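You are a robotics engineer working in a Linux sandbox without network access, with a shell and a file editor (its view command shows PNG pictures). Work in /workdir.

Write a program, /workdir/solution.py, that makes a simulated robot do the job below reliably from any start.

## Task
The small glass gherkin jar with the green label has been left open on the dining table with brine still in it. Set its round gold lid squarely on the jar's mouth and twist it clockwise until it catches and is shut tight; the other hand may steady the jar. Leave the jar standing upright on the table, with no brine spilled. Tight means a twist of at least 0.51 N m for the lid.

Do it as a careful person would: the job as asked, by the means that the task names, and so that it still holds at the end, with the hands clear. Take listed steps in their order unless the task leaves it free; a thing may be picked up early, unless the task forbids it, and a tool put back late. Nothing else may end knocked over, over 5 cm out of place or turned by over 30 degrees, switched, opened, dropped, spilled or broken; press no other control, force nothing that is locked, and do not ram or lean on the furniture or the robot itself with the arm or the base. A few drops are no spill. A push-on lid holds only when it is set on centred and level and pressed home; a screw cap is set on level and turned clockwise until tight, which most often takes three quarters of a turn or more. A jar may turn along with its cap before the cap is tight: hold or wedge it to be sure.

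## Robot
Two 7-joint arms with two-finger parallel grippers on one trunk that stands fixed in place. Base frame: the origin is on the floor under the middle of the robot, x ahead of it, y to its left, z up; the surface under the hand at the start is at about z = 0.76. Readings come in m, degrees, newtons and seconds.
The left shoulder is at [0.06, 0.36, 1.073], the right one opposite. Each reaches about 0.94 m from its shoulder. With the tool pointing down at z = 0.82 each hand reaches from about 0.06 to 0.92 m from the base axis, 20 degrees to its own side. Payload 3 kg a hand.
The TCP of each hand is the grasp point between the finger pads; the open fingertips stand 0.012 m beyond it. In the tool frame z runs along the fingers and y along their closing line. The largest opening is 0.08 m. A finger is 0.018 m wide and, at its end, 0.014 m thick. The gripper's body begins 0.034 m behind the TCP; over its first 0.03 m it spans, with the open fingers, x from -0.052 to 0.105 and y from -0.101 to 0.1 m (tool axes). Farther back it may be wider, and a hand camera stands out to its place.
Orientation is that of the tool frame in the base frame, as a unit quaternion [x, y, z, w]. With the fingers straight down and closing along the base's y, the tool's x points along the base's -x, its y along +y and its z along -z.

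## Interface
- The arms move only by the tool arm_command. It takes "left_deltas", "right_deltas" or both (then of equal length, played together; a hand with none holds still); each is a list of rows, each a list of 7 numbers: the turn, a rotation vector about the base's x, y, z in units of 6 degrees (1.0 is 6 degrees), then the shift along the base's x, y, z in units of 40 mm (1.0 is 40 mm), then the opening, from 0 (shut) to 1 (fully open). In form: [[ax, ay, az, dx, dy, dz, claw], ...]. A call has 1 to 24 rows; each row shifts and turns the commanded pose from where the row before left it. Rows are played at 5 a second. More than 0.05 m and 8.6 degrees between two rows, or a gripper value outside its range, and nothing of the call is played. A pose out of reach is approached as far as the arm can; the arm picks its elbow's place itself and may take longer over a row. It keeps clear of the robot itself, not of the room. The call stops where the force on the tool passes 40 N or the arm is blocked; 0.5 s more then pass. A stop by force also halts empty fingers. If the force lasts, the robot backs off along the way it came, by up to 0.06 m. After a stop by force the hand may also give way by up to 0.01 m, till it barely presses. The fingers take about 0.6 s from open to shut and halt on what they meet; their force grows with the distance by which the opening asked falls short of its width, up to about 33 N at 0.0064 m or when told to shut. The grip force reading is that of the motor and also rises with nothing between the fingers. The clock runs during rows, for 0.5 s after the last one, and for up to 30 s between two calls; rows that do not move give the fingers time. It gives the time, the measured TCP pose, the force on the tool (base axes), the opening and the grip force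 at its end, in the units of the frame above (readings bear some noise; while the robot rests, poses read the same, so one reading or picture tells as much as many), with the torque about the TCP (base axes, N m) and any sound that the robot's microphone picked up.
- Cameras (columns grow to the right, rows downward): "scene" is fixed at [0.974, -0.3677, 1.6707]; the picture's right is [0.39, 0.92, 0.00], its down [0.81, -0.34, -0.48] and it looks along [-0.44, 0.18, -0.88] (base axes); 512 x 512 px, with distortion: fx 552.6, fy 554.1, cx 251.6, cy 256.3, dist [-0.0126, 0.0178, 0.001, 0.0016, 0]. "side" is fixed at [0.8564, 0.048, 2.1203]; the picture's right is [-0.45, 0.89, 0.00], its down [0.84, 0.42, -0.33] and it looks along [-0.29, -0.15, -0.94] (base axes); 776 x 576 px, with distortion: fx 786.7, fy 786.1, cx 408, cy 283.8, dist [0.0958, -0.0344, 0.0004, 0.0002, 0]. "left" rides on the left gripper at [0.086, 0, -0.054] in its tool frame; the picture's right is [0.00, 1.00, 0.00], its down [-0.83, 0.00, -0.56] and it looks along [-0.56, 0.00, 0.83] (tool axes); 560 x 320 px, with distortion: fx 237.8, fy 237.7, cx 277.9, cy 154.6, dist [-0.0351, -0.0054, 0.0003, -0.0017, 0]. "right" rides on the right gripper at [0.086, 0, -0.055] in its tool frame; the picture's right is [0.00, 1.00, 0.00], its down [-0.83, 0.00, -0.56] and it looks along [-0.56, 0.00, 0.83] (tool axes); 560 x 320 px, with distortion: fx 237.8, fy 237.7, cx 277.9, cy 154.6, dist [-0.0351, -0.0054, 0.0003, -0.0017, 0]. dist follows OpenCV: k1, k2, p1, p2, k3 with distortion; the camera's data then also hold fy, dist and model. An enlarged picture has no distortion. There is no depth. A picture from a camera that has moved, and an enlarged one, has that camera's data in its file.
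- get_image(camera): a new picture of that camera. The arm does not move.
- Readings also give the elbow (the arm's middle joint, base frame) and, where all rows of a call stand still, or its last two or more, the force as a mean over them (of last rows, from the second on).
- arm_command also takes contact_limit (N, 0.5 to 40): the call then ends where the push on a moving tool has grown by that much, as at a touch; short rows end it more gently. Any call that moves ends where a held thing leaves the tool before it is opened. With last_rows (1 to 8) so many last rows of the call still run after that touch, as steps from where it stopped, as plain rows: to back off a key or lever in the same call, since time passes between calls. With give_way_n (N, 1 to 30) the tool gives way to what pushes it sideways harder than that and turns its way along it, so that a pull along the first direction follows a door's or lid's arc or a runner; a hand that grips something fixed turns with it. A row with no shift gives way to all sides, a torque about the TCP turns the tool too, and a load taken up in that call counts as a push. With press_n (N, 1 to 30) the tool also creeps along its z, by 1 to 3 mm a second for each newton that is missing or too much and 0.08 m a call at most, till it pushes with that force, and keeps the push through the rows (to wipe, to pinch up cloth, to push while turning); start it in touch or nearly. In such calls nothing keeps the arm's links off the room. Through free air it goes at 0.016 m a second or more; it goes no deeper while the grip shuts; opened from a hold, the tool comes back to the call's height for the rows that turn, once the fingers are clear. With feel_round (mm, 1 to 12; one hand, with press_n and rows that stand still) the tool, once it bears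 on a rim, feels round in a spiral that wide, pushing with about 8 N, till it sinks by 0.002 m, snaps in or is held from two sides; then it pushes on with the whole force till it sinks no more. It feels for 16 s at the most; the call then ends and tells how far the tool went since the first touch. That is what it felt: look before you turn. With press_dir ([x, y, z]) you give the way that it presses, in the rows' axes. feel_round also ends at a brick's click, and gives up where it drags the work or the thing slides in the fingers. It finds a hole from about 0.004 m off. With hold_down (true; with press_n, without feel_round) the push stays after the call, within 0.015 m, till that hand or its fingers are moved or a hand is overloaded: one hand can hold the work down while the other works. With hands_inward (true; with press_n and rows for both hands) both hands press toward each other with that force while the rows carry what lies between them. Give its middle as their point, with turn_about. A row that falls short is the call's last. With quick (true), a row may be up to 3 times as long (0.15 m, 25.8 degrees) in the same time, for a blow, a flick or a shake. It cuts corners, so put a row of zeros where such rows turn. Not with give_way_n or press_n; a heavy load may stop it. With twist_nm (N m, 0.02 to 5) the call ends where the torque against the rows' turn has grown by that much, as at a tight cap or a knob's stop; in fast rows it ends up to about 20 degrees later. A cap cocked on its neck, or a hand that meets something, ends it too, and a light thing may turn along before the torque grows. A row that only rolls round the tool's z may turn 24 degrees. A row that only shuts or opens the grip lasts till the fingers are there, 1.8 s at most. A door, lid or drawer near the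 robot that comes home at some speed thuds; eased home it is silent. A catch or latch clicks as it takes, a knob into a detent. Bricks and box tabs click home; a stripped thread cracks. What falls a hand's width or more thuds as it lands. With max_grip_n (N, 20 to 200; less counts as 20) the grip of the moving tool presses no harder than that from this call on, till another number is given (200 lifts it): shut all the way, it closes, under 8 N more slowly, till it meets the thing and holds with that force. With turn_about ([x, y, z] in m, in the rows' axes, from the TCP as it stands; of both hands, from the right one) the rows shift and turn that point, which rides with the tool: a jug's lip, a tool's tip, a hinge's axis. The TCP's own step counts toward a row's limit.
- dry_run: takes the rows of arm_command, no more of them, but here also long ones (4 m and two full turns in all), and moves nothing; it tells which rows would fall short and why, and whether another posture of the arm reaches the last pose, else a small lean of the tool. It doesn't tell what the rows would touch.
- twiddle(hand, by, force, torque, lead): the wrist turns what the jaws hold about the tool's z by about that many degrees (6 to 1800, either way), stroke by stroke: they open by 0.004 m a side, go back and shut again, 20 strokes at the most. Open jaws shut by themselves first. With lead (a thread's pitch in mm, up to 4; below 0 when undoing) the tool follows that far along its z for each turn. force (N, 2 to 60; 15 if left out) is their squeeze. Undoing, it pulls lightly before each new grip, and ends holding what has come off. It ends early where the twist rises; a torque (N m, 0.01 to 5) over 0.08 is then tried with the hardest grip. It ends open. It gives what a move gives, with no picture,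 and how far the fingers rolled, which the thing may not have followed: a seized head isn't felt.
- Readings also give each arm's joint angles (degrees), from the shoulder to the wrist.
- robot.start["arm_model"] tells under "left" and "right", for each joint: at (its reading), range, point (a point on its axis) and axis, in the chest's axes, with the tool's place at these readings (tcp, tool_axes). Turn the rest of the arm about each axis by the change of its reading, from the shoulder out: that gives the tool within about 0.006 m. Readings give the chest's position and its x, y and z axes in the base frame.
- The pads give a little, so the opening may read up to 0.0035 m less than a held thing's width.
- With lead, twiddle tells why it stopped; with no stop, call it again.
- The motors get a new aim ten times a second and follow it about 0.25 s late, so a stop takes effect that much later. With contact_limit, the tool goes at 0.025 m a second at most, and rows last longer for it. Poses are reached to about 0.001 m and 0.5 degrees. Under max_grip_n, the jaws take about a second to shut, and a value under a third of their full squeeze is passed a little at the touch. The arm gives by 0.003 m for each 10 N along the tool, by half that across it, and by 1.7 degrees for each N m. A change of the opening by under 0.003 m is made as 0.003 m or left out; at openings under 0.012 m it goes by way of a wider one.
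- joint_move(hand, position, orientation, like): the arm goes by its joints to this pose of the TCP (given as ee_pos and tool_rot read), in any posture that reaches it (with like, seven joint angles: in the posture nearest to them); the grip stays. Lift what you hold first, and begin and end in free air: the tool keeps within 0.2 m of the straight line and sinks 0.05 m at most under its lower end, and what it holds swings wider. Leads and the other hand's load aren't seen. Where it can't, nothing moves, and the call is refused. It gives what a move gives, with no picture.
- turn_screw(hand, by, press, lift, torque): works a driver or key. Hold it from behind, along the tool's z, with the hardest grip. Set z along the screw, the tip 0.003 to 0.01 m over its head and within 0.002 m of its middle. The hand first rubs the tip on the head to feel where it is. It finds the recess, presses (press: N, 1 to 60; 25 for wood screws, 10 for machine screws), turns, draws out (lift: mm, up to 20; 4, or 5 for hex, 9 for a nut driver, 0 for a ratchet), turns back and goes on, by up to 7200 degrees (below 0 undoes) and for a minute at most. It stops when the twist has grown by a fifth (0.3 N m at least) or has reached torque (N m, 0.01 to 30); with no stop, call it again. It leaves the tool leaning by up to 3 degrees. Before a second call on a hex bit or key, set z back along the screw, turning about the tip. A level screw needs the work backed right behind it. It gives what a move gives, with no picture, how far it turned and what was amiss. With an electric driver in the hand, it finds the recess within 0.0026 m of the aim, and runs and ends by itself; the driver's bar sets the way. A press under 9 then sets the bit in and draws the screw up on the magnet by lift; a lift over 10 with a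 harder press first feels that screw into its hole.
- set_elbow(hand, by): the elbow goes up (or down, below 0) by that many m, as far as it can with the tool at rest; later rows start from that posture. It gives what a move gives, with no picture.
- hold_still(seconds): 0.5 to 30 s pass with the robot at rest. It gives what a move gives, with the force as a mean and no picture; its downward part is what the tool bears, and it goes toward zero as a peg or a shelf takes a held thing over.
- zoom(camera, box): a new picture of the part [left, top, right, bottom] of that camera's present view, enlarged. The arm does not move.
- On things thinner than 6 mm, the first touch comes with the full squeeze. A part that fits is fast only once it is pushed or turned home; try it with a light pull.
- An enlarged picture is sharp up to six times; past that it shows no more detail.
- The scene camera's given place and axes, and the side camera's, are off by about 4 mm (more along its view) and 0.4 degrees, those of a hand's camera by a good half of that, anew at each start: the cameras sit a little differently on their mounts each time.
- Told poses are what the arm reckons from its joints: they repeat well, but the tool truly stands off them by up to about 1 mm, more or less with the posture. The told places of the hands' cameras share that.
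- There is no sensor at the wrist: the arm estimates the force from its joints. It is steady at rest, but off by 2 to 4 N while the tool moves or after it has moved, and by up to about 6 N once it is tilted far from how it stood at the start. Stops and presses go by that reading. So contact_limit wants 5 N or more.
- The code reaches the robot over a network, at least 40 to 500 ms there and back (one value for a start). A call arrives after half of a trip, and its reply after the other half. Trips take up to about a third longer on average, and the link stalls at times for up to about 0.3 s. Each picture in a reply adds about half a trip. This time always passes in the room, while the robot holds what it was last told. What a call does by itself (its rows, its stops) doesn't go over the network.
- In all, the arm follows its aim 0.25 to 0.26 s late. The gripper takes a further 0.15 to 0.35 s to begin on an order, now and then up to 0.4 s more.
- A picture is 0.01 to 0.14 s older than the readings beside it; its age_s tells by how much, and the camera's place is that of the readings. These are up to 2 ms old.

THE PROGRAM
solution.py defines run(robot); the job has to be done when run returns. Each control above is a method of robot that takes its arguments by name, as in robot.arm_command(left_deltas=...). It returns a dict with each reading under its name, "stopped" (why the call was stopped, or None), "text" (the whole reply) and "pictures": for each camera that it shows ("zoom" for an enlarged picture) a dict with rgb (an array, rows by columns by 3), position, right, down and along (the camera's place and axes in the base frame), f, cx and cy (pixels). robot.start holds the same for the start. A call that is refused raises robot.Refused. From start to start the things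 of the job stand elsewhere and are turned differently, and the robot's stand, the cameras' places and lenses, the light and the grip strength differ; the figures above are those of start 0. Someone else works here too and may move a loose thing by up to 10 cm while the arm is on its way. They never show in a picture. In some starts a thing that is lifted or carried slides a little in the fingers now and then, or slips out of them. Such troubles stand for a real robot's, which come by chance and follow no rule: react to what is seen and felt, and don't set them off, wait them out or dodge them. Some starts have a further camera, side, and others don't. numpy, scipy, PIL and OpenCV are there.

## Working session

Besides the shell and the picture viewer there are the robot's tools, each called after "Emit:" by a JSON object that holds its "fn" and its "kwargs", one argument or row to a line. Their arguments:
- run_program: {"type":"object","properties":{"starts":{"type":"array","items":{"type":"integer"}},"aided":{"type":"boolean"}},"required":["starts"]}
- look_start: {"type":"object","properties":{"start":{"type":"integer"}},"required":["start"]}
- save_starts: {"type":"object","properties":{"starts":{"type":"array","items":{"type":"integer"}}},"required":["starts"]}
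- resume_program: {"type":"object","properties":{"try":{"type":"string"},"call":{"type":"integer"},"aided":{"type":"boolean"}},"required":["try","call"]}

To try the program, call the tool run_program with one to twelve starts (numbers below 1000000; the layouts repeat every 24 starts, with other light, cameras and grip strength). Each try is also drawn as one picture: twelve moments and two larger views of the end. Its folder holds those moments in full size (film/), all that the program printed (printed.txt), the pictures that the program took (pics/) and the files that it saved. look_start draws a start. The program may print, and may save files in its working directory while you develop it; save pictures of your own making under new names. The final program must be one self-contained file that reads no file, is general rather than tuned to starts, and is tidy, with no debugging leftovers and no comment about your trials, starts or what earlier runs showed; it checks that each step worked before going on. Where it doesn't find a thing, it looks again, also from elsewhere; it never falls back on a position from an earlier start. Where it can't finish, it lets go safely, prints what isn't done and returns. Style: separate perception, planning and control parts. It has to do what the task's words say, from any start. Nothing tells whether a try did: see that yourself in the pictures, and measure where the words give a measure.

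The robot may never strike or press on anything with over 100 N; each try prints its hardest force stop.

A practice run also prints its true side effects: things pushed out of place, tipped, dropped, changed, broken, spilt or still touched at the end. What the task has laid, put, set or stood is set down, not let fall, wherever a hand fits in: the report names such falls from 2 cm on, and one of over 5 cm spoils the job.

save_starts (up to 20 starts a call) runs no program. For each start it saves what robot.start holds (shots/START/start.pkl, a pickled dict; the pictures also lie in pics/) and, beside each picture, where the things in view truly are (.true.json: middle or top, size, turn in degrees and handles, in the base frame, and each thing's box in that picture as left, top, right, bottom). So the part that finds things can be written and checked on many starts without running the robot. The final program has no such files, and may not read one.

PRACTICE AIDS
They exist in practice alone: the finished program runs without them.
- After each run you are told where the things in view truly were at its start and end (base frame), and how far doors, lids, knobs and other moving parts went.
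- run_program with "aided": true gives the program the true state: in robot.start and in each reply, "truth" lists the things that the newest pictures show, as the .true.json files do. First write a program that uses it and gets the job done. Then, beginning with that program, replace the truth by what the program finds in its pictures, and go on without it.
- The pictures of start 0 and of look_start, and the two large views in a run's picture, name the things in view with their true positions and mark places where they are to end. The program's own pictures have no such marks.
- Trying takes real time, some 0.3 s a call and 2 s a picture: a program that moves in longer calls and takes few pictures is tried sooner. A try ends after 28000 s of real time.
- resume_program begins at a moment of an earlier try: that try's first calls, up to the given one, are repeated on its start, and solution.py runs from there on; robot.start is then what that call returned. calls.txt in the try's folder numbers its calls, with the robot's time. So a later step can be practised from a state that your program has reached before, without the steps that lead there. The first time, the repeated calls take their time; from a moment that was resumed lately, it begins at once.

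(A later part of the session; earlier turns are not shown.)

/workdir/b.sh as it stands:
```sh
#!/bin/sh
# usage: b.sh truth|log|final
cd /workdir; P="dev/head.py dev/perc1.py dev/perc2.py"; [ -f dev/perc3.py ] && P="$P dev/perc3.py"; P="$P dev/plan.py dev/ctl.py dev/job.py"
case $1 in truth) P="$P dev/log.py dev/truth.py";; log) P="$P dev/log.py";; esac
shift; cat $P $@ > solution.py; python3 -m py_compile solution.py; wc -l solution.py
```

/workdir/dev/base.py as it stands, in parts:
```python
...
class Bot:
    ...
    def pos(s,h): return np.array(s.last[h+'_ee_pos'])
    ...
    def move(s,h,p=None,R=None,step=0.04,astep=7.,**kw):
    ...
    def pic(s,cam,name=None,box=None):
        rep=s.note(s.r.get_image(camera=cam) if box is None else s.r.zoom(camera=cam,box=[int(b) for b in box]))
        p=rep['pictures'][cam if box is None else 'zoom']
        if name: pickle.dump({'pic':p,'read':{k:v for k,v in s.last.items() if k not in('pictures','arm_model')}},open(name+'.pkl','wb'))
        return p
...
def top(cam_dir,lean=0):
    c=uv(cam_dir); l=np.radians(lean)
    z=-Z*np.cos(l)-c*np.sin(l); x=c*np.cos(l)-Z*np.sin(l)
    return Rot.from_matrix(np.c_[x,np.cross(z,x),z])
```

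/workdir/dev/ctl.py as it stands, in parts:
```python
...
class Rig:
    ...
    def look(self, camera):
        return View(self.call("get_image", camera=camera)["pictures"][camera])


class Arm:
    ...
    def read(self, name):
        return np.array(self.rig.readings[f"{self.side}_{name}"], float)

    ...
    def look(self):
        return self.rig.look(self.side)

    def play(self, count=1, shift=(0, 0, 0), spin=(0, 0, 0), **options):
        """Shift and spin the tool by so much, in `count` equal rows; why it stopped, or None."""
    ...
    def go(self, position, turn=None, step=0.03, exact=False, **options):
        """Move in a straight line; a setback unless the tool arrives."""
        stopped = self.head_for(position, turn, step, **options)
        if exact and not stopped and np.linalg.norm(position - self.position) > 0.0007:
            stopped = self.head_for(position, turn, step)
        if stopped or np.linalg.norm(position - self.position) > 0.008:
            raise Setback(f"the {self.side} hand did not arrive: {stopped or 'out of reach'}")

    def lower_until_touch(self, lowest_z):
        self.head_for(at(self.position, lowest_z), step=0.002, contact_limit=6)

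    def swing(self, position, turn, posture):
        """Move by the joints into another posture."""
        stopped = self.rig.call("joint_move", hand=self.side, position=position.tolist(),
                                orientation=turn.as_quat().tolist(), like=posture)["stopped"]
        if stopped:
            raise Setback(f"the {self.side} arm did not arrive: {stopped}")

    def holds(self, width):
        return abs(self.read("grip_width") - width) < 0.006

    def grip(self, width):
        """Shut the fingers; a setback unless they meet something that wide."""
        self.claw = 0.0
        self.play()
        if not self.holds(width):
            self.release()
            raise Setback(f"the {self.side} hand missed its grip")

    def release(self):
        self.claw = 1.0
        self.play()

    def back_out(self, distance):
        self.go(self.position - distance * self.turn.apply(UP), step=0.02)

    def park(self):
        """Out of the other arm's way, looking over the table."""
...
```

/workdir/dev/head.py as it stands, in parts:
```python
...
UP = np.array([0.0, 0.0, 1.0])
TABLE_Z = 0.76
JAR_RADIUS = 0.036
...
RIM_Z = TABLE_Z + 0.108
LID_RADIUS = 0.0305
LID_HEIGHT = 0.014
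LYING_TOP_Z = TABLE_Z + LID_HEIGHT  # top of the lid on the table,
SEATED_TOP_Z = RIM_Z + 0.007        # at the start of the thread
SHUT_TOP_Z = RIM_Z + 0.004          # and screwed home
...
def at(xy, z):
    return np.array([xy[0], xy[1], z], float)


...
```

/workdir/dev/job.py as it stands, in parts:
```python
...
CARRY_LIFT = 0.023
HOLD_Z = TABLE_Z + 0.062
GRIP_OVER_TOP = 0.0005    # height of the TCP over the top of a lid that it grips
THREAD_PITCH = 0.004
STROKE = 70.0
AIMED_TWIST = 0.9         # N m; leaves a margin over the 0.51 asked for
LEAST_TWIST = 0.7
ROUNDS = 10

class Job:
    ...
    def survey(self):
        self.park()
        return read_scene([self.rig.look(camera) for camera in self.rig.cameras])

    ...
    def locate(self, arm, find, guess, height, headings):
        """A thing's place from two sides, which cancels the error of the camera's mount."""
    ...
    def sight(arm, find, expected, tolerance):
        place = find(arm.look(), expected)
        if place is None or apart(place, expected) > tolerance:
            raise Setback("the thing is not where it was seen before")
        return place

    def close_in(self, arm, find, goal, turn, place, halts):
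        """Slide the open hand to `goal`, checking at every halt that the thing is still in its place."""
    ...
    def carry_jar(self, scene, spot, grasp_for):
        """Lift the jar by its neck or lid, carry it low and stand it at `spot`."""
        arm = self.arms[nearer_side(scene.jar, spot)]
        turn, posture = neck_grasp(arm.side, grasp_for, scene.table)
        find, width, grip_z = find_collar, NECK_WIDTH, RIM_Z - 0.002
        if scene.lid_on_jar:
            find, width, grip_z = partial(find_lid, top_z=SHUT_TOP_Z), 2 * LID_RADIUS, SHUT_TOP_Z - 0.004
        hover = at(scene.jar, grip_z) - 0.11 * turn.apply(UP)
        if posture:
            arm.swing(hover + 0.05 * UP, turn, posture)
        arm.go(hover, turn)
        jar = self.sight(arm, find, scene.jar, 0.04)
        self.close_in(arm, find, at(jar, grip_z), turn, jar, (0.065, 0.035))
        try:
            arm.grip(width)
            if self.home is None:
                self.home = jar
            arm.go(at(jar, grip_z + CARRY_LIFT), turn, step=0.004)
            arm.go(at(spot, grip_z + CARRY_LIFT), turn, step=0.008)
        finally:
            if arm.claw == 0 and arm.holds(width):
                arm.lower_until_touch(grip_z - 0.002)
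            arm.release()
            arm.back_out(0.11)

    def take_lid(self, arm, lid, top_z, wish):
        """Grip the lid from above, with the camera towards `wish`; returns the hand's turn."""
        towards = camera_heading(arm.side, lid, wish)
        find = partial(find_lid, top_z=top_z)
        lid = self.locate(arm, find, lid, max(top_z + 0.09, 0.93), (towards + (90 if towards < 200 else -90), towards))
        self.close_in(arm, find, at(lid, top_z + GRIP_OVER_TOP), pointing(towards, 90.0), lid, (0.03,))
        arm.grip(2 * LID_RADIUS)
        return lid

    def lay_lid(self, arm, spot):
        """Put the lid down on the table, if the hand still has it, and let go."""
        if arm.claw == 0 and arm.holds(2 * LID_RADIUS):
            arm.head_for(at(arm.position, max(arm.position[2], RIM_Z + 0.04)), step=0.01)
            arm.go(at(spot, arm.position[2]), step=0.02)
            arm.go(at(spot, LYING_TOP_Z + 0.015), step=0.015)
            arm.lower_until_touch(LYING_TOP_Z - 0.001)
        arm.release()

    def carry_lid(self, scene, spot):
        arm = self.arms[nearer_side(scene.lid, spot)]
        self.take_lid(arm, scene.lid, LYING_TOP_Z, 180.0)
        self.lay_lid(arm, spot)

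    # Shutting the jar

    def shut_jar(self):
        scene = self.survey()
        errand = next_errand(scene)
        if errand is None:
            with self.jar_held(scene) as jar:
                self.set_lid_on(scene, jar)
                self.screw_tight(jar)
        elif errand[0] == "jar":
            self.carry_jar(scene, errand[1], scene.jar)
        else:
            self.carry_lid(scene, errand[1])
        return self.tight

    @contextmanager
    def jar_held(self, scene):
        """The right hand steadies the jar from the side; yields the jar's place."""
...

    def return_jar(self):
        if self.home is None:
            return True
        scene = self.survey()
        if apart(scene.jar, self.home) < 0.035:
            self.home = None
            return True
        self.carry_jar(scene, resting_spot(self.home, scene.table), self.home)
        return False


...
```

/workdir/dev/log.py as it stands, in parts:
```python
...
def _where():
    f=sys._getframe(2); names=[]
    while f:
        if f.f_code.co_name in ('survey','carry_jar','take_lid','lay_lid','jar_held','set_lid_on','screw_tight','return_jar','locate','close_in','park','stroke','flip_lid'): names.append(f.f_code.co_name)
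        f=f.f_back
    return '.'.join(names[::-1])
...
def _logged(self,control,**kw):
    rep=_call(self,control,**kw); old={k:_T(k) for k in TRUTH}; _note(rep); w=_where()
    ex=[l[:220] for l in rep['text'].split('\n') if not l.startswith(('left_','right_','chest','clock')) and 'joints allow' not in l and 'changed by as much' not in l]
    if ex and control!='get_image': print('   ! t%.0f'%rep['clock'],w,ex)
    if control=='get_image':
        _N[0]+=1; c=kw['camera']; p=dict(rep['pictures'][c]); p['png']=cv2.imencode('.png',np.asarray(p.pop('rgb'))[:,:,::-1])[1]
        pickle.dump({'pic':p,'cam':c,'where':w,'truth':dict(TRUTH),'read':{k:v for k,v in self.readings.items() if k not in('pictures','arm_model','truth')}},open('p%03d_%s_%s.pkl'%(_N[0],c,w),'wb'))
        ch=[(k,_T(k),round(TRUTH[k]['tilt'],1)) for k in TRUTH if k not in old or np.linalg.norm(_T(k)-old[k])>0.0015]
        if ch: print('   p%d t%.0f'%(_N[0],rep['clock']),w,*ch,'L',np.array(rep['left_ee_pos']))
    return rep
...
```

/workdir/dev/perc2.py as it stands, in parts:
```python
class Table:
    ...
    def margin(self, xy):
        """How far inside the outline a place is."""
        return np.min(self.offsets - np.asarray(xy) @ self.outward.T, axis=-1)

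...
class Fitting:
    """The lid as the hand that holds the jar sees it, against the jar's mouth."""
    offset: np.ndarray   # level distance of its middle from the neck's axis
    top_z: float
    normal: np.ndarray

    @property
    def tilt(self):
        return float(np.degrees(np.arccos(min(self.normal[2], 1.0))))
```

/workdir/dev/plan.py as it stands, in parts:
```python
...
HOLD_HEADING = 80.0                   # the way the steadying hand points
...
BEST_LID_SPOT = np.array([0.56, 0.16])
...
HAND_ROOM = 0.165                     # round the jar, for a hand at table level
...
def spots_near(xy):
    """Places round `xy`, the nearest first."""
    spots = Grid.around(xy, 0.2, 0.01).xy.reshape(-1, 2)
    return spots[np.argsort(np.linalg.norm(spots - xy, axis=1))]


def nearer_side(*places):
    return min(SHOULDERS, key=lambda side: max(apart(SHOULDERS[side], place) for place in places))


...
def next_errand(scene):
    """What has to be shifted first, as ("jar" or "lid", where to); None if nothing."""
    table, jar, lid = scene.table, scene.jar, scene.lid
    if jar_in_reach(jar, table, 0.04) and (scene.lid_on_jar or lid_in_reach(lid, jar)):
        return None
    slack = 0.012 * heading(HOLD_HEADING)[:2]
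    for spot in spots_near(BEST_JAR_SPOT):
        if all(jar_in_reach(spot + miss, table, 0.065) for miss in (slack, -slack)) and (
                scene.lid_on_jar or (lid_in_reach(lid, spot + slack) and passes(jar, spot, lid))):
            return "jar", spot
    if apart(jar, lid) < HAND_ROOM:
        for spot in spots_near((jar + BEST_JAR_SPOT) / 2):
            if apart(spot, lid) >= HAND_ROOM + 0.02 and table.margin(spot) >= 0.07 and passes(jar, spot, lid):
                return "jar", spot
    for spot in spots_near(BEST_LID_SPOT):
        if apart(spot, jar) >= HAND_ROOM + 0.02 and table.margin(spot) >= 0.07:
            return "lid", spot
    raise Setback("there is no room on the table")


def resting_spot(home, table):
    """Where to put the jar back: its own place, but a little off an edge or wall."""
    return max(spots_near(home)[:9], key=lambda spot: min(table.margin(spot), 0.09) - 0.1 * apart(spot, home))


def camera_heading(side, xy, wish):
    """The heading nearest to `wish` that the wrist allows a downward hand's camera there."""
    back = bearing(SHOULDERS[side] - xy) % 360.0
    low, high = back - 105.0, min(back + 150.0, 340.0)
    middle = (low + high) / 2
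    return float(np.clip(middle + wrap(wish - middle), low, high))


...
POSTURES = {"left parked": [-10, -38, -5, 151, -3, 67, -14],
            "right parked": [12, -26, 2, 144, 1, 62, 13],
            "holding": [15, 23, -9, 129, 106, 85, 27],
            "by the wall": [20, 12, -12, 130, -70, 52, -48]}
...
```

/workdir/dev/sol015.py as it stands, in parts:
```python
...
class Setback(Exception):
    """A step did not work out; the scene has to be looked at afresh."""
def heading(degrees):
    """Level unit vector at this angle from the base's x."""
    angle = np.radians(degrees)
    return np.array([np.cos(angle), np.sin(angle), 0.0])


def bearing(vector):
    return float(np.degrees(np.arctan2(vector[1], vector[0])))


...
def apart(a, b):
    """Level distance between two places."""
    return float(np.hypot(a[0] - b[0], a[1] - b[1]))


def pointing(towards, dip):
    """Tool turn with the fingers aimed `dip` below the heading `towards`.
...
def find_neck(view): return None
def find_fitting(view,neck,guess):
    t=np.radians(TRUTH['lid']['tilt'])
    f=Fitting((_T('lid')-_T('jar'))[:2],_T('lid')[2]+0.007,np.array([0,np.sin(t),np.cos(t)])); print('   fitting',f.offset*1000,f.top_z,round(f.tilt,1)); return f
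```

```bash
cd /workdir; python3 - <<'E'
p=open('dev/job.py').read()
a=p.index('    def take_lid'); b=p.index('    def return_jar')
new='''    def take_lid(self, arm, lid, top_z, wish):
        """Grip the lid from above, with the hand's camera towards `wish` if the wrist allows."""
        towards = camera_heading(arm.side, lid, wish)
        find = partial(find_lid, top_z=top_z)
        lid = self.locate(arm, find, lid, max(top_z + 0.09, 0.93), (towards + (90 if towards < 200 else -90), towards))
        self.close_in(arm, find, at(lid, top_z + GRIP_OVER_TOP), pointing(towards, 90.0), lid, (0.03,))
        arm.grip(2 * LID_RADIUS)

    def lay_lid(self, arm, spot, wish):
        """Put the lid down on the table, if the hand still has it, and let go."""
        try:
            if arm.holds(2 * LID_RADIUS):
                arm.go(at(arm.position, LID_TRAVEL_Z), step=0.015)
                arm.go(at(spot, LID_TRAVEL_Z), pointing(camera_heading(arm.side, spot, wish), 90.0), step=0.02)
                arm.go(at(spot, LYING_TOP_Z + 0.02), step=0.015)
                arm.lower_until_touch(LYING_TOP_Z - 0.001)
        finally:
            arm.release()

    def carry_lid(self, scene, spot):
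        arm = self.arms[nearer_side(scene.lid, spot)]
        self.take_lid(arm, scene.lid, LYING_TOP_Z, 180.0)
        self.lay_lid(arm, spot, 180.0)

    # Shutting the jar

    def shut_jar(self):
        scene = self.survey()
        errand = next_errand(scene)
        if errand is None:
            with self.jar_held(scene) as jar:
                self.set_lid_on(scene, jar)
                self.screw_tight(jar)
        elif errand[0] == "jar":
            self.carry_jar(scene, errand[1], scene.jar)
        else:
            self.carry_lid(scene, errand[1])
        return self.tight

    @contextmanager
    def jar_held(self, scene):
        """The right hand steadies the jar from the side; yields the jar's place."""
        arm, turn = self.holder, pointing(HOLD_HEADING, 0.0)
        find = partial(find_lid, top_z=SEATED_TOP_Z) if scene.lid_on_jar else find_collar
        jar = self.locate(arm, find, scene.jar, RIM_Z + 0.1, (150.0, 240.0))
        arm.park()
        goal = at(jar, HOLD_Z) - HOLD_SHORT * heading(HOLD_HEADING)
        arm.swing(goal - 0.09 * heading(HOLD_HEADING) + 0.14 * UP, turn, POSTURES["holding"])
        self.sight(arm, find, jar, 0.015)
        self.close_in(arm, find, goal, turn, jar, (0.09, 0.055, 0.03))
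        try:
            arm.grip(2 * JAR_RADIUS)
            yield jar
        finally:
            self.twister.park()
            arm.release()
            arm.back_out(0.09)

    def set_lid_on(self, scene, jar):
        """Get the lid to sit squarely on the neck, and leave it there."""
        arm = self.twister
        self.neck = find_neck(self.holder.look())
        if scene.lid_on_jar:
            fitting = find_fitting(self.holder.look(), self.neck, at(scene.lid, SEATED_TOP_Z))
            if fitting.seated:
                return
            self.take_lid(arm, scene.lid, fitting.top_z, HOLD_HEADING)
        else:
            self.take_lid(arm, scene.lid, LYING_TOP_Z, bearing(scene.lid - jar))
        try:
            arm.go(at(arm.position, LID_TRAVEL_Z), step=0.02)
            arm.go(at(jar, LID_TRAVEL_Z), pointing(HOLD_HEADING, 90.0), step=0.02)
            self.seat_lid(jar)
        except Setback:
            spot = spot_for_lid(jar, scene.table)
            self.lay_lid(arm, spot, bearing(spot - jar))
            raise
        arm.play(shift=0.002 * UP)
        arm.release()
        arm.go(at(arm.position, LID_TRAVEL_Z), step=0.02)

    def seat_lid(self, jar):
        """Centre the gripped lid over the mouth by eye, and press it onto the neck."""
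        arm = self.twister
        arm.go(at(jar, RIM_Z + LID_HEIGHT + 0.01), step=0.005, contact_limit=8)
        for _ in range(4):
            fitting = find_fitting(self.holder.look(), self.neck, arm.position)
            if np.linalg.norm(fitting.offset) < 0.0005:
                break
            arm.go(arm.position + at(-fitting.offset, RIM_Z + LID_HEIGHT + 0.004 - fitting.top_z), exact=True)
        arm.lower_until_touch(SHUT_TOP_Z)
        for options in ({}, {"feel_round": 4}):
            arm.play(5, press_n=8, **options)
            if find_fitting(self.holder.look(), self.neck, arm.position).seated:
                return
        raise Setback("the lid does not sit squarely on the neck")

    def twist(self):
        """The twist between the hands, as both arms feel it."""
        return float(self.twister.read("ft_torque")[2] - self.holder.read("ft_torque")[2]) / 2

    def screw_tight(self, jar):
        """Turn the lid stroke by stroke, till it resists at once in a fresh grip."""
        arm, start = self.twister, pointing(STROKE_START, 90.0)
        find = partial(find_lid, top_z=SEATED_TOP_Z)
        axis = self.locate(arm, find, jar, RIM_Z + 0.09, (STROKE_START - 80.0, STROKE_START))
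        arm.go(at(axis, LID_TRAVEL_Z), step=0.02)
        turned = 0.0
        for _ in range(10):
            top_z = max(SEATED_TOP_Z - turned / 360 * THREAD_PITCH, SHUT_TOP_Z)
            arm.go(at(axis, top_z + 0.002), start, step=0.005, exact=True)
            self.holder.look()
            slack = self.twist()
            arm.grip(2 * LID_RADIUS)
            swept, twist = self.stroke(slack, press=turned < 100)
            turned += swept
            print(f"stroke {swept:.0f} total {turned:.0f} twist {twist:.2f} slack {slack:.2f}", arm.read("contact_force"), arm.position)
            arm.release()
            arm.go(at(axis, top_z + 0.014), step=0.01)
            if twist >= AIMED_TWIST and swept < 15:
                self.tight = True
                break
            arm.go(at(axis, top_z + 0.014), start)
        arm.go(at(axis, LID_TRAVEL_Z), step=0.02)
        find_fitting(self.holder.look(), self.neck, at(axis, SHUT_TOP_Z))

    def stroke(self, slack, press):
        """Turn the gripped lid clockwise, in small steps once it resists; returns the angle and twist."""
        arm = self.twister
        start, swept, twist, free_run = arm.turn, 0.0, 0.0, True
        while swept < STROKE - 2 and twist < AIMED_TWIST:
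            if free_run and swept > 0 and twist < 0.3:
                angle, free_run = STROKE - swept, False
                follow = {"press_n": 6} if press else {"shift": -UP * angle / 360 * THREAD_PITCH}
                arm.play(int(np.ceil(angle / 4)), spin=-angle * UP, twist_nm=0.5, **follow)
            else:
                arm.play(3, spin=-3.0 * UP)
            if not self.holder.holds(2 * JAR_RADIUS):
                break
            swept = -(arm.turn * start.inv()).as_rotvec(degrees=True)[2]
            twist = self.twist() - slack
            print("     %.0f %.2f" % (swept, twist), end="")
        return swept, twist

'''
p=p[:a]+new+p[b:]
p=p.replace('''HOLD_Z = TABLE_Z + 0.062
GRIP_OVER_TOP = 0.0005    # height of the TCP over the top of a lid that it grips
''','''HOLD_Z = TABLE_Z + 0.061
HOLD_SHORT = 0.005        # keeps the holding hand's camera clear of the twisting hand
GRIP_OVER_TOP = 0.0015    # height of the TCP over the top of a lid that it grips
LID_TRAVEL_Z = RIM_Z + 0.04
''').replace('STROKE = 70.0\n','STROKE = 66.0\nSTROKE_START = HOLD_HEADING + 42.0\n').replace('AIMED_TWIST = 0.9 ','AIMED_TWIST = 0.85')
open('dev/job.py','w').write(p)
p=open('dev/plan.py').read()
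a=p.index('    for spot in spots_near(BEST_LID_SPOT)'); b=p.index('def resting_spot')
p=p[:a]+'''    return "lid", spot_for_lid(jar, table)


def spot_for_lid(jar, table):
    """A place to lay the lid where a hand has room beside the jar."""
    for spot in spots_near(BEST_LID_SPOT):
        if apart(spot, jar) >= HAND_ROOM + 0.02 and table.margin(spot) >= 0.07:
            return spot
    raise Setback("there is no room on the table")


'''+p[b:]
open('dev/plan.py','w').write(p)
p=open('dev/perc2.py').read()
p+='''
    @property
    def seated(self):
        return self.top_z < SEATED_TOP_Z + 0.003 and self.tilt < 3.0
'''
open('dev/perc2.py','w').write(p)
p=open('dev/ctl.py').read()
p=p.replace('''        return abs(self.read("grip_width") - width) < 0.006''','''        return self.claw == 0 and abs(self.read("grip_width") - width) < 0.004''')
open('dev/ctl.py','w').write(p)
p=open('dev/job.py').read().replace('if arm.claw == 0 and arm.holds(width)','if arm.holds(width)').replace('ROUNDS = 10','ROUNDS = 5')
open('dev/job.py','w').write(p)
p=open('dev/log.py').read()
p=p.replace("'chest','clock'))","'chest','clock','hardest press','stops so far'))").replace("and 'changed by as much' not in l","and 'changed by as much' not in l and 'torque grew' not in l").replace("'set_lid_on',","'set_lid_on','seat_lid',")
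open('dev/log.py','w').write(p)
E
./b.sh truth
```

```text
755 solution.py
```

Emit:
{"fn": "run_program", "kwargs": {
  "starts": [1,2,3,5,6,7,8,9,10,11,12,13],
  "aided": true
}}

```text
start 1: the program ran to its end; ended at 220 s after 149 calls; force stops 0; side effects: none; picture: runs/019_start1/film.png
truly, at the start (base frame, m): finished gherkins jar middle [0.626, -0.518, 0.814], turned 127.0 degrees; lid middle [0.47, 0.01, 0.767], turned -90.0 degrees
truly, at the end (base frame, m): finished gherkins jar middle [0.623, -0.508, 0.814], turned 124.0 degrees; lid middle [0.623, -0.508, 0.865], turned -56.0 degrees
('jar', array([ 0.626, -0.518,  0.814])) ('lid', array([0.47 , 0.01 , 0.767]))
   fitting [0. 0.] 0.891 0.0
   fitting [0. 0.] 0.875 0.0
     3 0.05     66 -0.08stroke 66 total 66 twist -0.08 slack 0.29 [-1.  -1.5  5.8] [ 0.5874 -0.0929  0.8764]
     3 0.10     66 0.13stroke 66 total 132 twist 0.13 slack 0.22 [-1.3 -0.8  5.4] [ 0.5876 -0.0931  0.8756]
     3 0.06     66 0.05stroke 66 total 198 twist 0.05 slack 0.15 [ 2.1 -1.7 -0.5] [ 0.5876 -0.0929  0.8747]
     3 0.07     52 -0.15     54 0.54     56 0.56     59 0.68     62 0.78     65 0.79stroke 65 total 263 twist 0.79 slack 0.07 [-1.2 -1.4  1.5] [ 0.5878 -0.0931  0.8742]
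     1 0.71     4 0.83     7 0.92stroke 7 total 270 twist 0.92 slack 0.26 [-1.1 -0.8  0. ] [ 0.5874 -0.0923  0.8738]
   fitting [0. 0.] 0.872 0.0
The jar is shut tight and stands in its place.

start 2: the program ran to its end; ended at 278 s after 162 calls; force stops 0; side effects: none; picture: runs/019_start2/film.png
truly, at the start (base frame, m): finished gherkins jar middle [0.765, -0.115, 0.814], turned 115.0 degrees; lid middle [0.608, 0.057, 0.767], turned -45.0 degrees
truly, at the end (base frame, m): finished gherkins jar middle [0.765, -0.114, 0.814], turned 119.0 degrees; lid middle [0.765, -0.114, 0.865], turned 59.0 degrees
('jar', array([ 0.765, -0.115,  0.814])) ('lid', array([0.608, 0.057, 0.767]))
   fitting [ 0. -1.] 0.891 0.0
   fitting [ 0. -1.] 0.886 0.0
   fitting [1. 0.] 0.886 0.0
   fitting [-1.  0.] 0.886 0.0
   fitting [0. 0.] 0.874 0.0
     3 -0.11     66 -0.05stroke 66 total 66 twist -0.05 slack 0.29 [-2.4  1.6  4.8] [ 0.5697 -0.0696  0.8766]
     3 0.15     66 0.26stroke 66 total 132 twist 0.26 slack 0.08 [-1.3  2.4  6.8] [ 0.57   -0.0693  0.8753]
     3 -0.04     66 0.02stroke 66 total 198 twist 0.02 slack 0.17 [-0.2 -0.9 -1.1] [ 0.5698 -0.069   0.875 ]
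     3 0.08     62 -0.14     64 0.62     66 0.89stroke 66 total 264 twist 0.89 slack 0.16 [ 0.7 -0.2  0.3] [ 0.5702 -0.0691  0.8741]
     2 0.85stroke 2 total 266 twist 0.85 slack 0.14 [-0.5 -1.2 -0.2] [ 0.5703 -0.0684  0.8741]
   fitting [0. 0.] 0.872 0.0
   ! t235 return_jar.carry_jar ['stopped in row 11 (right hand): the held thing left the tool; the commanded pose is now the measured one']
Setback: the right hand did not arrive: stopped in row 11 (right hand): the held thing left the tool; the commanded pose is now the measured one.
The jar is shut tight and stands in its place.

start 3: the program ran to its end; ended at 224 s after 158 calls; force stops 0; side effects: none; picture: runs/019_start3/film.png
truly, at the start (base frame, m): finished gherkins jar middle [0.634, -0.182, 0.814], turned -68.0 degrees; lid middle [0.573, 0.092, 0.767], turned -45.0 degrees
truly, at the end (base frame, m): finished gherkins jar middle [0.632, -0.183, 0.814], turned -62.0 degrees; lid middle [0.632, -0.183, 0.865], turned 20.0 degrees
('jar', array([ 0.634, -0.182,  0.814])) ('lid', array([0.573, 0.092, 0.767]))
   ! t21 carry_jar ['stopped in row 8 (right hand): the held thing left the tool; the commanded pose is now the measured one']
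Setback: the right hand did not arrive: stopped in row 8 (right hand): the held thing left the tool; the commanded pose is now the measured one.
   fitting [0. 0.] 0.89 1.0
   fitting [0. 0.] 0.875 0.0
     3 0.05     66 0.09stroke 66 total 66 twist 0.09 slack -0.08 [-1.9  3.   8.4] [ 0.6019 -0.0407  0.8765]
     3 0.02     66 0.07stroke 66 total 132 twist 0.07 slack -0.12 [-1.7  2.5  6.1] [ 0.6018 -0.0408  0.8758]
     3 0.03     66 -0.01stroke 66 total 198 twist -0.01 slack -0.14 [ 1.  -0.8 -1.7] [ 0.6014 -0.0407  0.8751]
     3 0.07     59 -0.14     61 0.62     64 0.70     66 0.80stroke 66 total 264 twist 0.80 slack -0.13 [-1.6 -1.5  0.1] [ 0.6025 -0.0401  0.8742]
     1 0.71     4 0.83     7 0.92stroke 7 total 271 twist 0.92 slack -0.09 [ 3.1 -1.7 -0.6] [ 0.6022 -0.0408  0.8741]
   fitting [0. 0.] 0.872 0.0
The jar is shut tight and stands in its place.

start 5: the program ran to its end; ended at 284 s after 224 calls; force stops 0; side effects: none; picture: runs/019_start5/film.png
truly, at the start (base frame, m): finished gherkins jar middle [0.784, -0.162, 0.814], turned -149.0 degrees; lid middle [0.608, 0.057, 0.767], turned -45.0 degrees
truly, at the end (base frame, m): finished gherkins jar middle [0.783, -0.161, 0.814], turned -148.0 degrees; lid middle [0.783, -0.161, 0.865], turned 57.0 degrees
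('jar', array([ 0.784, -0.162,  0.814])) ('lid', array([0.608, 0.057, 0.767]))
   ! t19 carry_jar ['stopped in row 7 (right hand): the held thing left the tool; the commanded pose is now the measured one']
Setback: the right hand did not arrive: stopped in row 7 (right hand): the held thing left the tool; the commanded pose is now the measured one.
   ! t38 carry_jar ['stopped in row 5 (right hand): the held thing left the tool; the commanded pose is now the measured one']
Setback: the right hand did not arrive: stopped in row 5 (right hand): the held thing left the tool; the commanded pose is now the measured one.
   fitting [0. 0.] 0.891 1.0
   fitting [0. 0.] 0.874 0.0
     3 -0.02     66 -0.08stroke 66 total 66 twist -0.08 slack 0.29 [-2.7 -0.2  7.1] [ 0.569  -0.0697  0.8764]
     3 0.06     66 0.07stroke 66 total 132 twist 0.07 slack 0.23 [-3.8 -0.7  7.8] [ 0.5692 -0.07    0.8753]
     3 0.05     66 0.14stroke 66 total 198 twist 0.14 slack 0.24 [-0.4 -1.5 -1.2] [ 0.569  -0.0697  0.8754]
     3 0.07     60 -0.20     61 0.42     64 0.66stroke 64 total 262 twist 0.66 slack 0.34 [-0.3 -3.5 -0.5] [ 0.5693 -0.0695  0.8739]
     2 0.85stroke 2 total 264 twist 0.85 slack 0.29 [-1.3 -1.3  0. ] [ 0.5698 -0.07    0.874 ]
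   fitting [0. 0.] 0.872 0.0
   ! t215 return_jar.carry_jar ['stopped in row 6 (right hand): the held thing left the tool; the commanded pose is now the measured one']
Setback: the right hand did not arrive: stopped in row 6 (right hand): the held thing left the tool; the commanded pose is now the measured one.
   ! t234 return_jar.carry_jar ['stopped in row 9 (right hand): the held thing left the tool; the commanded pose is now the measured one']
Setback: the right hand did not arrive: stopped in row 9 (right hand): the held thing left the tool; the commanded pose is now the measured one.
   ! t252 return_jar.carry_jar ['stopped in row 6 (right hand): the held thing left the tool; the commanded pose is now the measured one']
Setback: the right hand did not arrive: stopped in row 6 (right hand): the held thing left the tool; the commanded pose is now the measured one.
The jar is shut tight and stands in its place.

start 6: the program ran to its end; ended at 137 s after 99 calls; force stops 0; side effects: none; picture: runs/019_start6/film.png
truly, at the start (base frame, m): finished gherkins jar middle [0.572, -0.092, 0.814], turned -94.0 degrees; lid middle [0.643, 0.021, 0.767], turned -45.0 degrees
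truly, at the end (base frame, m): finished gherkins jar middle [0.571, -0.092, 0.814], turned -95.0 degrees; lid middle [0.571, -0.092, 0.865], turned 77.0 degrees
('jar', array([ 0.572, -0.092,  0.814])) ('lid', array([0.643, 0.021, 0.767]))
   fitting [0. 0.] 0.889 0.0
   fitting [0. 0.] 0.875 0.0
     3 0.10     66 -0.08stroke 66 total 66 twist -0.08 slack 0.04 [-4.6  1.2  7.6] [ 0.5724 -0.0922  0.8764]
     3 0.04     66 0.06stroke 66 total 132 twist 0.06 slack -0.08 [-2.5  2.3  7.5] [ 0.572  -0.0925  0.8752]
     3 0.06     66 0.07stroke 66 total 198 twist 0.07 slack -0.04 [1.3 2.7 0.2] [ 0.5715 -0.0916  0.8751]
     3 0.05     57 -0.39     59 0.46     61 0.72     64 0.72stroke 64 total 263 twist 0.72 slack -0.02 [-0.5 -0.7  0.7] [ 0.5728 -0.0915  0.8744]
     2 0.89stroke 2 total 264 twist 0.89 slack -0.17 [-2.   0.5  1.6] [ 0.5722 -0.0918  0.8743]
   fitting [0. 0.] 0.872 0.0
The jar is shut tight and stands in its place.

start 7: the program ran to its end; ended at 148 s after 108 calls; force stops 0; side effects: none; picture: runs/019_start7/film.png
truly, at the start (base frame, m): finished gherkins jar middle [0.59, -0.109, 0.814], turned 73.0 degrees; lid middle [0.608, 0.057, 0.767], turned -45.0 degrees
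truly, at the end (base frame, m): finished gherkins jar middle [0.59, -0.105, 0.814], turned 65.0 degrees; lid middle [0.59, -0.105, 0.865], turned 38.0 degrees
('jar', array([ 0.59 , -0.109,  0.814])) ('lid', array([0.608, 0.057, 0.767]))
   fitting [1. 1.] 0.889 0.0
   fitting [ 1. -1.] 0.886 0.0
   fitting [-1.  0.] 0.886 0.0
   fitting [0. 0.] 0.886 0.0
   fitting [0. 0.] 0.875 0.0
     3 0.10     66 0.06stroke 66 total 66 twist 0.06 slack -0.18 [-2.6 -1.   5.3] [ 0.5896 -0.109   0.8761]
     3 0.01     66 0.10stroke 66 total 132 twist 0.10 slack -0.11 [-3.4 -1.6  5.8] [ 0.5894 -0.1094  0.8752]
     3 0.15     66 -0.05stroke 66 total 198 twist -0.05 slack -0.14 [-1.9  0.6  0. ] [ 0.5895 -0.1093  0.8748]
     3 0.00     57 -0.39     59 0.36     61 0.42     64 0.62stroke 64 total 262 twist 0.62 slack -0.07 [-1.7  0.7 -0.2] [ 0.5893 -0.109   0.8746]
     1 0.67     4 0.78     7 0.61     11 0.67     13 1.02stroke 13 total 276 twist 1.02 slack -0.03 [0.1 2.2 0. ] [ 0.5901 -0.1075  0.8741]
   fitting [0. 0.] 0.872 0.0
The jar is shut tight and stands in its place.

start 8: the program ran to its end; ended at 203 s after 151 calls; force stops 0; side effects: none; picture: runs/019_start8/film.png
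truly, at the start (base frame, m): finished gherkins jar middle [0.676, -0.253, 0.814], turned 104.0 degrees; lid middle [0.608, 0.057, 0.767], turned -45.0 degrees
truly, at the end (base frame, m): finished gherkins jar middle [0.678, -0.242, 0.814], turned 94.0 degrees; lid middle [0.678, -0.242, 0.865], turned 46.0 degrees
('jar', array([ 0.676, -0.253,  0.814])) ('lid', array([0.608, 0.057, 0.767]))
   fitting [ 1. -1.] 0.891 0.0
   fitting [0. 1.] 0.885 0.0
   fitting [0. 0.] 0.886 0.0
   fitting [0. 0.] 0.875 0.0
     3 0.03     66 0.10stroke 66 total 66 twist 0.10 slack 0.03 [-0.9  1.7  5.3] [ 0.5713 -0.0696  0.876 ]
     3 0.10     66 0.03stroke 66 total 132 twist 0.03 slack 0.06 [-2.2  1.2  6.4] [ 0.5712 -0.0701  0.8754]
     3 0.02     66 0.02stroke 66 total 199 twist 0.02 slack 0.01 [ 2.  -1.4 -1.5] [ 0.5709 -0.0698  0.875 ]
     3 -0.00     58 -0.24     59 0.47     62 0.65     66 0.49stroke 66 total 264 twist 0.49 slack -0.01 [-0.1 -0.4  0.8] [ 0.5711 -0.0697  0.8749]
     2 0.49     5 0.36     7 0.82     10 0.83     13 0.85stroke 13 total 278 twist 0.85 slack -0.06 [-0.7 -1.2 -0.4] [ 0.571  -0.0704  0.8745]
   fitting [0. 0.] 0.872 0.0
The jar is shut tight and stands in its place.

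start 9: the program ran to its end; ended at 326 s after 180 calls; force stops 0; side effects: none; picture: runs/019_start9/film.png
truly, at the start (base frame, m): finished gherkins jar middle [0.793, 0.113, 0.814], turned 140.0 degrees; lid middle [0.608, 0.057, 0.767], turned -45.0 degrees
truly, at the end (base frame, m): finished gherkins jar middle [0.795, 0.11, 0.814], turned 144.0 degrees
('jar', array([0.793, 0.113, 0.814])) ('lid', array([0.608, 0.057, 0.767]))
   ! t28 carry_jar ['stopped in row 7 (left hand): the held thing left the tool; the commanded pose is now the measured one']
Setback: the left hand did not arrive: stopped in row 7 (left hand): the held thing left the tool; the commanded pose is now the measured one.
   ! t67 carry_jar ['stopped in row 4 (left hand): the held thing left the tool; the commanded pose is now the measured one']
   fitting [1. 0.] 0.889 0.0
   fitting [0. 0.] 0.886 0.0
   fitting [0. 0.] 0.874 0.0
     3 0.12     66 0.14stroke 66 total 66 twist 0.14 slack 0.10 [-1.4  1.4  5.1] [ 0.5977 -0.079   0.8756]
     3 0.08     66 0.11stroke 66 total 132 twist 0.11 slack 0.07 [-4.4 -0.9  5.8] [ 0.5973 -0.0795  0.8764]
     3 0.08     66 -0.08stroke 66 total 198 twist -0.08 slack 0.10 [-1.3 -0.8  0.7] [ 0.5975 -0.0794  0.8744]
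     3 0.17     59 -0.43     61 0.21     63 0.74     66 0.79stroke 66 total 264 twist 0.79 slack 0.07 [ 0.1 -0.3 -0.5] [ 0.5981 -0.0791  0.8741]
     2 0.82     4 0.93stroke 4 total 268 twist 0.93 slack 0.11 [ 0.  -0.1 -0.4] [ 0.5982 -0.0789  0.8743]
   fitting [0. 0.] 0.872 0.0
   ! t272 return_jar.carry_jar ['stopped in row 6 (left hand): the held thing left the tool; the commanded pose is now the measured one']
Setback: the left hand did not arrive: stopped in row 6 (left hand): the held thing left the tool; the commanded pose is now the measured one.
The jar is shut tight and stands in its place.

start 10: the program ran to its end; ended at 214 s after 142 calls; force stops 0; side effects: none; picture: runs/019_start10/film.png
truly, at the start (base frame, m): finished gherkins jar middle [0.747, -0.135, 0.814], turned -70.0 degrees; lid middle [0.608, 0.198, 0.767], turned -45.0 degrees
truly, at the end (base frame, m): finished gherkins jar middle [0.746, -0.134, 0.814], turned -75.0 degrees; lid middle [0.746, -0.134, 0.865], turned 40.0 degrees
('jar', array([ 0.747, -0.135,  0.814])) ('lid', array([0.608, 0.198, 0.767]))
   fitting [0. 0.] 0.891 1.0
   fitting [0. 0.] 0.874 0.0
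     3 0.07     66 0.07stroke 66 total 66 twist 0.07 slack -0.08 [-1.5  0.6  6.4] [ 0.5907 -0.0316  0.8766]
     3 0.06     66 0.04stroke 66 total 132 twist 0.04 slack -0.08 [1.7 1.3 5.1] [ 0.5907 -0.0308  0.8755]
     3 -0.01     66 -0.11stroke 66 total 198 twist -0.11 slack -0.04 [ 3.1 -2.  -0.2] [ 0.5896 -0.0309  0.8751]
     3 -0.02     56 -0.29     57 0.43     60 0.69     63 0.79     66 0.84stroke 66 total 263 twist 0.84 slack -0.10 [ 0.9 -0.7  0.1] [ 0.5908 -0.0311  0.8742]
     1 0.78     5 0.75     8 0.85     10 0.92stroke 10 total 274 twist 0.92 slack -0.14 [ 0.9 -4.5 -1.8] [ 0.5898 -0.0317  0.8745]
   fitting [0. 0.] 0.872 0.0
The jar is shut tight and stands in its place.

start 11: the program ran to its end; ended at 208 s after 140 calls; force stops 0; side effects: none; picture: runs/019_start11/film.png
truly, at the start (base frame, m): finished gherkins jar middle [0.723, -0.254, 0.814], turned -48.0 degrees; lid middle [0.679, 0.057, 0.767], turned -45.0 degrees
truly, at the end (base frame, m): finished gherkins jar middle [0.733, -0.244, 0.814], turned -56.0 degrees; lid middle [0.733, -0.244, 0.865], turned 75.0 degrees
('jar', array([ 0.723, -0.254,  0.814])) ('lid', array([0.679, 0.057, 0.767]))
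   fitting [0. 0.] 0.891 0.0
   fitting [0. 0.] 0.875 0.0
     3 0.01     66 0.04stroke 66 total 66 twist 0.04 slack 0.21 [-1.6  4.   6.1] [ 0.5901 -0.041   0.8762]
     3 0.06     66 0.14stroke 66 total 132 twist 0.14 slack 0.15 [-1.3  3.7  6.1] [ 0.59   -0.0413  0.8749]
     3 0.02     66 0.07stroke 66 total 198 twist 0.07 slack 0.26 [-2.8  1.4  0.4] [ 0.5904 -0.0414  0.8758]
     3 0.14     65 0.15stroke 65 total 263 twist 0.15 slack 0.18 [-0.3  2.3  2.5] [ 0.59   -0.0411  0.874 ]
     2 0.63     4 0.72     7 0.80     10 0.94stroke 10 total 273 twist 0.94 slack 0.30 [0.  0.6 1.9] [ 0.59   -0.041   0.8743]
   fitting [0. 0.] 0.872 0.0
The jar is shut tight and stands in its place.

start 12: the program ran to its end; ended at 198 s after 144 calls; force stops 0; side effects: none; picture: runs/019_start12/film.png
truly, at the start (base frame, m): finished gherkins jar middle [0.714, -0.303, 0.814], turned 8.0 degrees; lid middle [0.608, 0.057, 0.767], turned -45.0 degrees
truly, at the end (base frame, m): finished gherkins jar middle [0.726, -0.293, 0.814], turned 5.0 degrees; lid middle [0.726, -0.293, 0.865], turned 48.0 degrees
('jar', array([ 0.714, -0.303,  0.814])) ('lid', array([0.608, 0.057, 0.767]))
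   fitting [ 0. -1.] 0.889 0.0
   fitting [0. 0.] 0.886 0.0
   fitting [0. 0.] 0.875 0.0
     3 -0.04     66 0.01stroke 66 total 66 twist 0.01 slack -0.30 [-3.8  1.7  8.4] [ 0.5719 -0.0715  0.8761]
     3 0.11     66 0.20stroke 66 total 132 twist 0.20 slack -0.44 [-3.  -1.1  4.4] [ 0.5719 -0.0707  0.875 ]
     3 0.11     66 0.17stroke 66 total 198 twist 0.17 slack -0.36 [-2.5 -0.1  0.8] [ 0.5722 -0.0717  0.8749]
     3 0.07     55 -0.19     57 0.50     60 0.68     63 0.74     66 0.84stroke 66 total 264 twist 0.84 slack -0.33 [-1.2 -0.9  2. ] [ 0.5717 -0.0719  0.8734]
     2 0.76     5 0.84     8 0.94stroke 8 total 272 twist 0.94 slack -0.26 [-0.8 -1.5  1.1] [ 0.5722 -0.0715  0.8738]
   fitting [0. 0.] 0.872 0.0
The jar is shut tight and stands in its place.

start 13: the program ran to its end; ended at 231 s after 159 calls; force stops 0; side effects: none; picture: runs/019_start13/film.png
truly, at the start (base frame, m): finished gherkins jar middle [0.655, -0.13, 0.814], turned -70.0 degrees; lid middle [0.643, 0.092, 0.767], turned -45.0 degrees
truly, at the end (base frame, m): finished gherkins jar middle [0.654, -0.13, 0.814], turned -78.0 degrees; lid middle [0.654, -0.13, 0.865], turned 52.0 degrees
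('jar', array([ 0.655, -0.13 ,  0.814])) ('lid', array([0.643, 0.092, 0.767]))
   ! t18 carry_jar ['stopped in row 6 (right hand): the held thing left the tool; the commanded pose is now the measured one']
Setback: the right hand did not arrive: stopped in row 6 (right hand): the held thing left the tool; the commanded pose is now the measured one.
   fitting [-1.  0.] 0.891 0.0
   fitting [0. 0.] 0.886 0.0
   fitting [0. 0.] 0.874 0.0
     3 -0.01     66 -0.03stroke 66 total 66 twist -0.03 slack -0.00 [-1.1  0.9  7.4] [ 0.6018 -0.0402  0.8764]
     3 0.13     66 0.14stroke 66 total 132 twist 0.14 slack -0.14 [1.4 1.2 5.8] [ 0.6019 -0.0399  0.8755]
     3 0.05     66 0.08stroke 66 total 198 twist 0.08 slack -0.14 [4.4 1.1 1.4] [ 0.6009 -0.0398  0.8753]
     3 0.03     58 -0.07     59 0.54     62 0.57     65 0.73stroke 65 total 263 twist 0.73 slack -0.02 [-0.3 -0.9  0.8] [ 0.6018 -0.0403  0.875 ]
     2 0.80     5 0.88stroke 5 total 267 twist 0.88 slack -0.12 [ 0.4 -0.3  0.2] [ 0.6016 -0.0395  0.874 ]
   fitting [0. 0.] 0.872 0.0
The jar is shut tight and stands in its place.
```

```bash
cd /workdir; cp solution.py dev/sol019.py; cat > dev/e12.py <<'E'
def run(robot):
    b=Bot(robot); h='right' if b.truth['jar']['centre'][1]<0 else 'left'
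    b.move('left',[0.39,0.47,1.09]) if h=='right' else b.move('right',[0.45,-0.26,1.08])
    SH=np.array([0.06,-0.36 if h=='right' else 0.36])
    home=np.array(b.truth['jar']['centre']); far=np.array([0.6,-0.07,0])
    def T(): b.pic(h); t=b.truth['jar']; return np.array(t['centre']),t['tilt']
    for k,(gz,lean) in enumerate([(0.866,25),(0.861,25),(0.857,25),(0.866,25)]):
        jar=np.array(b.truth['jar']['centre']); R=top(np.degrees(np.arctan2(*(SH-home[:2])[::-1])),lean); z=R.apply(Z); g=np.r_[jar[:2],gz]
        b.move(h,g-0.08*z,R); b.move(h,g-0.02*z,R,step=0.02); b.move(h,g,R,step=0.005); b.grip(h,0,1)
        def st(tag):
            c,t=T(); e=(c+0.054*Z-b.pos(h))*1000
            print('  ',tag,'t%.1f'%b.last['clock'],e.round(),'tilt',t,'w',b.last[h+'_grip_width'],b.last[h+'_grip_force'],b.last[h+'_contact_force'],b.last['stopped'] and b.last['stopped'][:50])
        print(gz,lean); st('grip')
        b.move(h,g+0.023*Z,R,step=0.004); st('lift')
        b.grip(h,0,10); st('wait')
        goal=np.r_[(far if k%2==0 else home)[:2],gz+0.023]; p0=b.pos(h)
        for i in range(1,6):
            b.move(h,p0+(goal-p0)*i/5,R,step=0.008); st('move')
            if b.last[h+'_grip_width']<0.04: break
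        if b.last[h+'_grip_width']>0.04: b.move(h,np.r_[b.pos(h)[:2],gz],R,step=0.002,contact_limit=6)
        b.grip(h,1,1); b.move(h,b.pos(h)-0.08*z); T()
E
cat dev/base.py dev/e12.py > solution.py; sed -n 1,16p runs/019_start5/calls.txt
```

```text
1 2.7 s arm_command
2 3.7 s arm_command
3 3.8 s get_image
4 3.9 s get_image
5 4.0 s get_image
6 4.1 s get_image
7 7.2 s arm_command
8 7.2 s get_image
9 8.5 s arm_command
10 8.5 s get_image
11 10.6 s arm_command
12 10.6 s get_image
13 12.8 s arm_command
14 13.6 s arm_command
15 15.4 s arm_command
16 17.0 s arm_command
```

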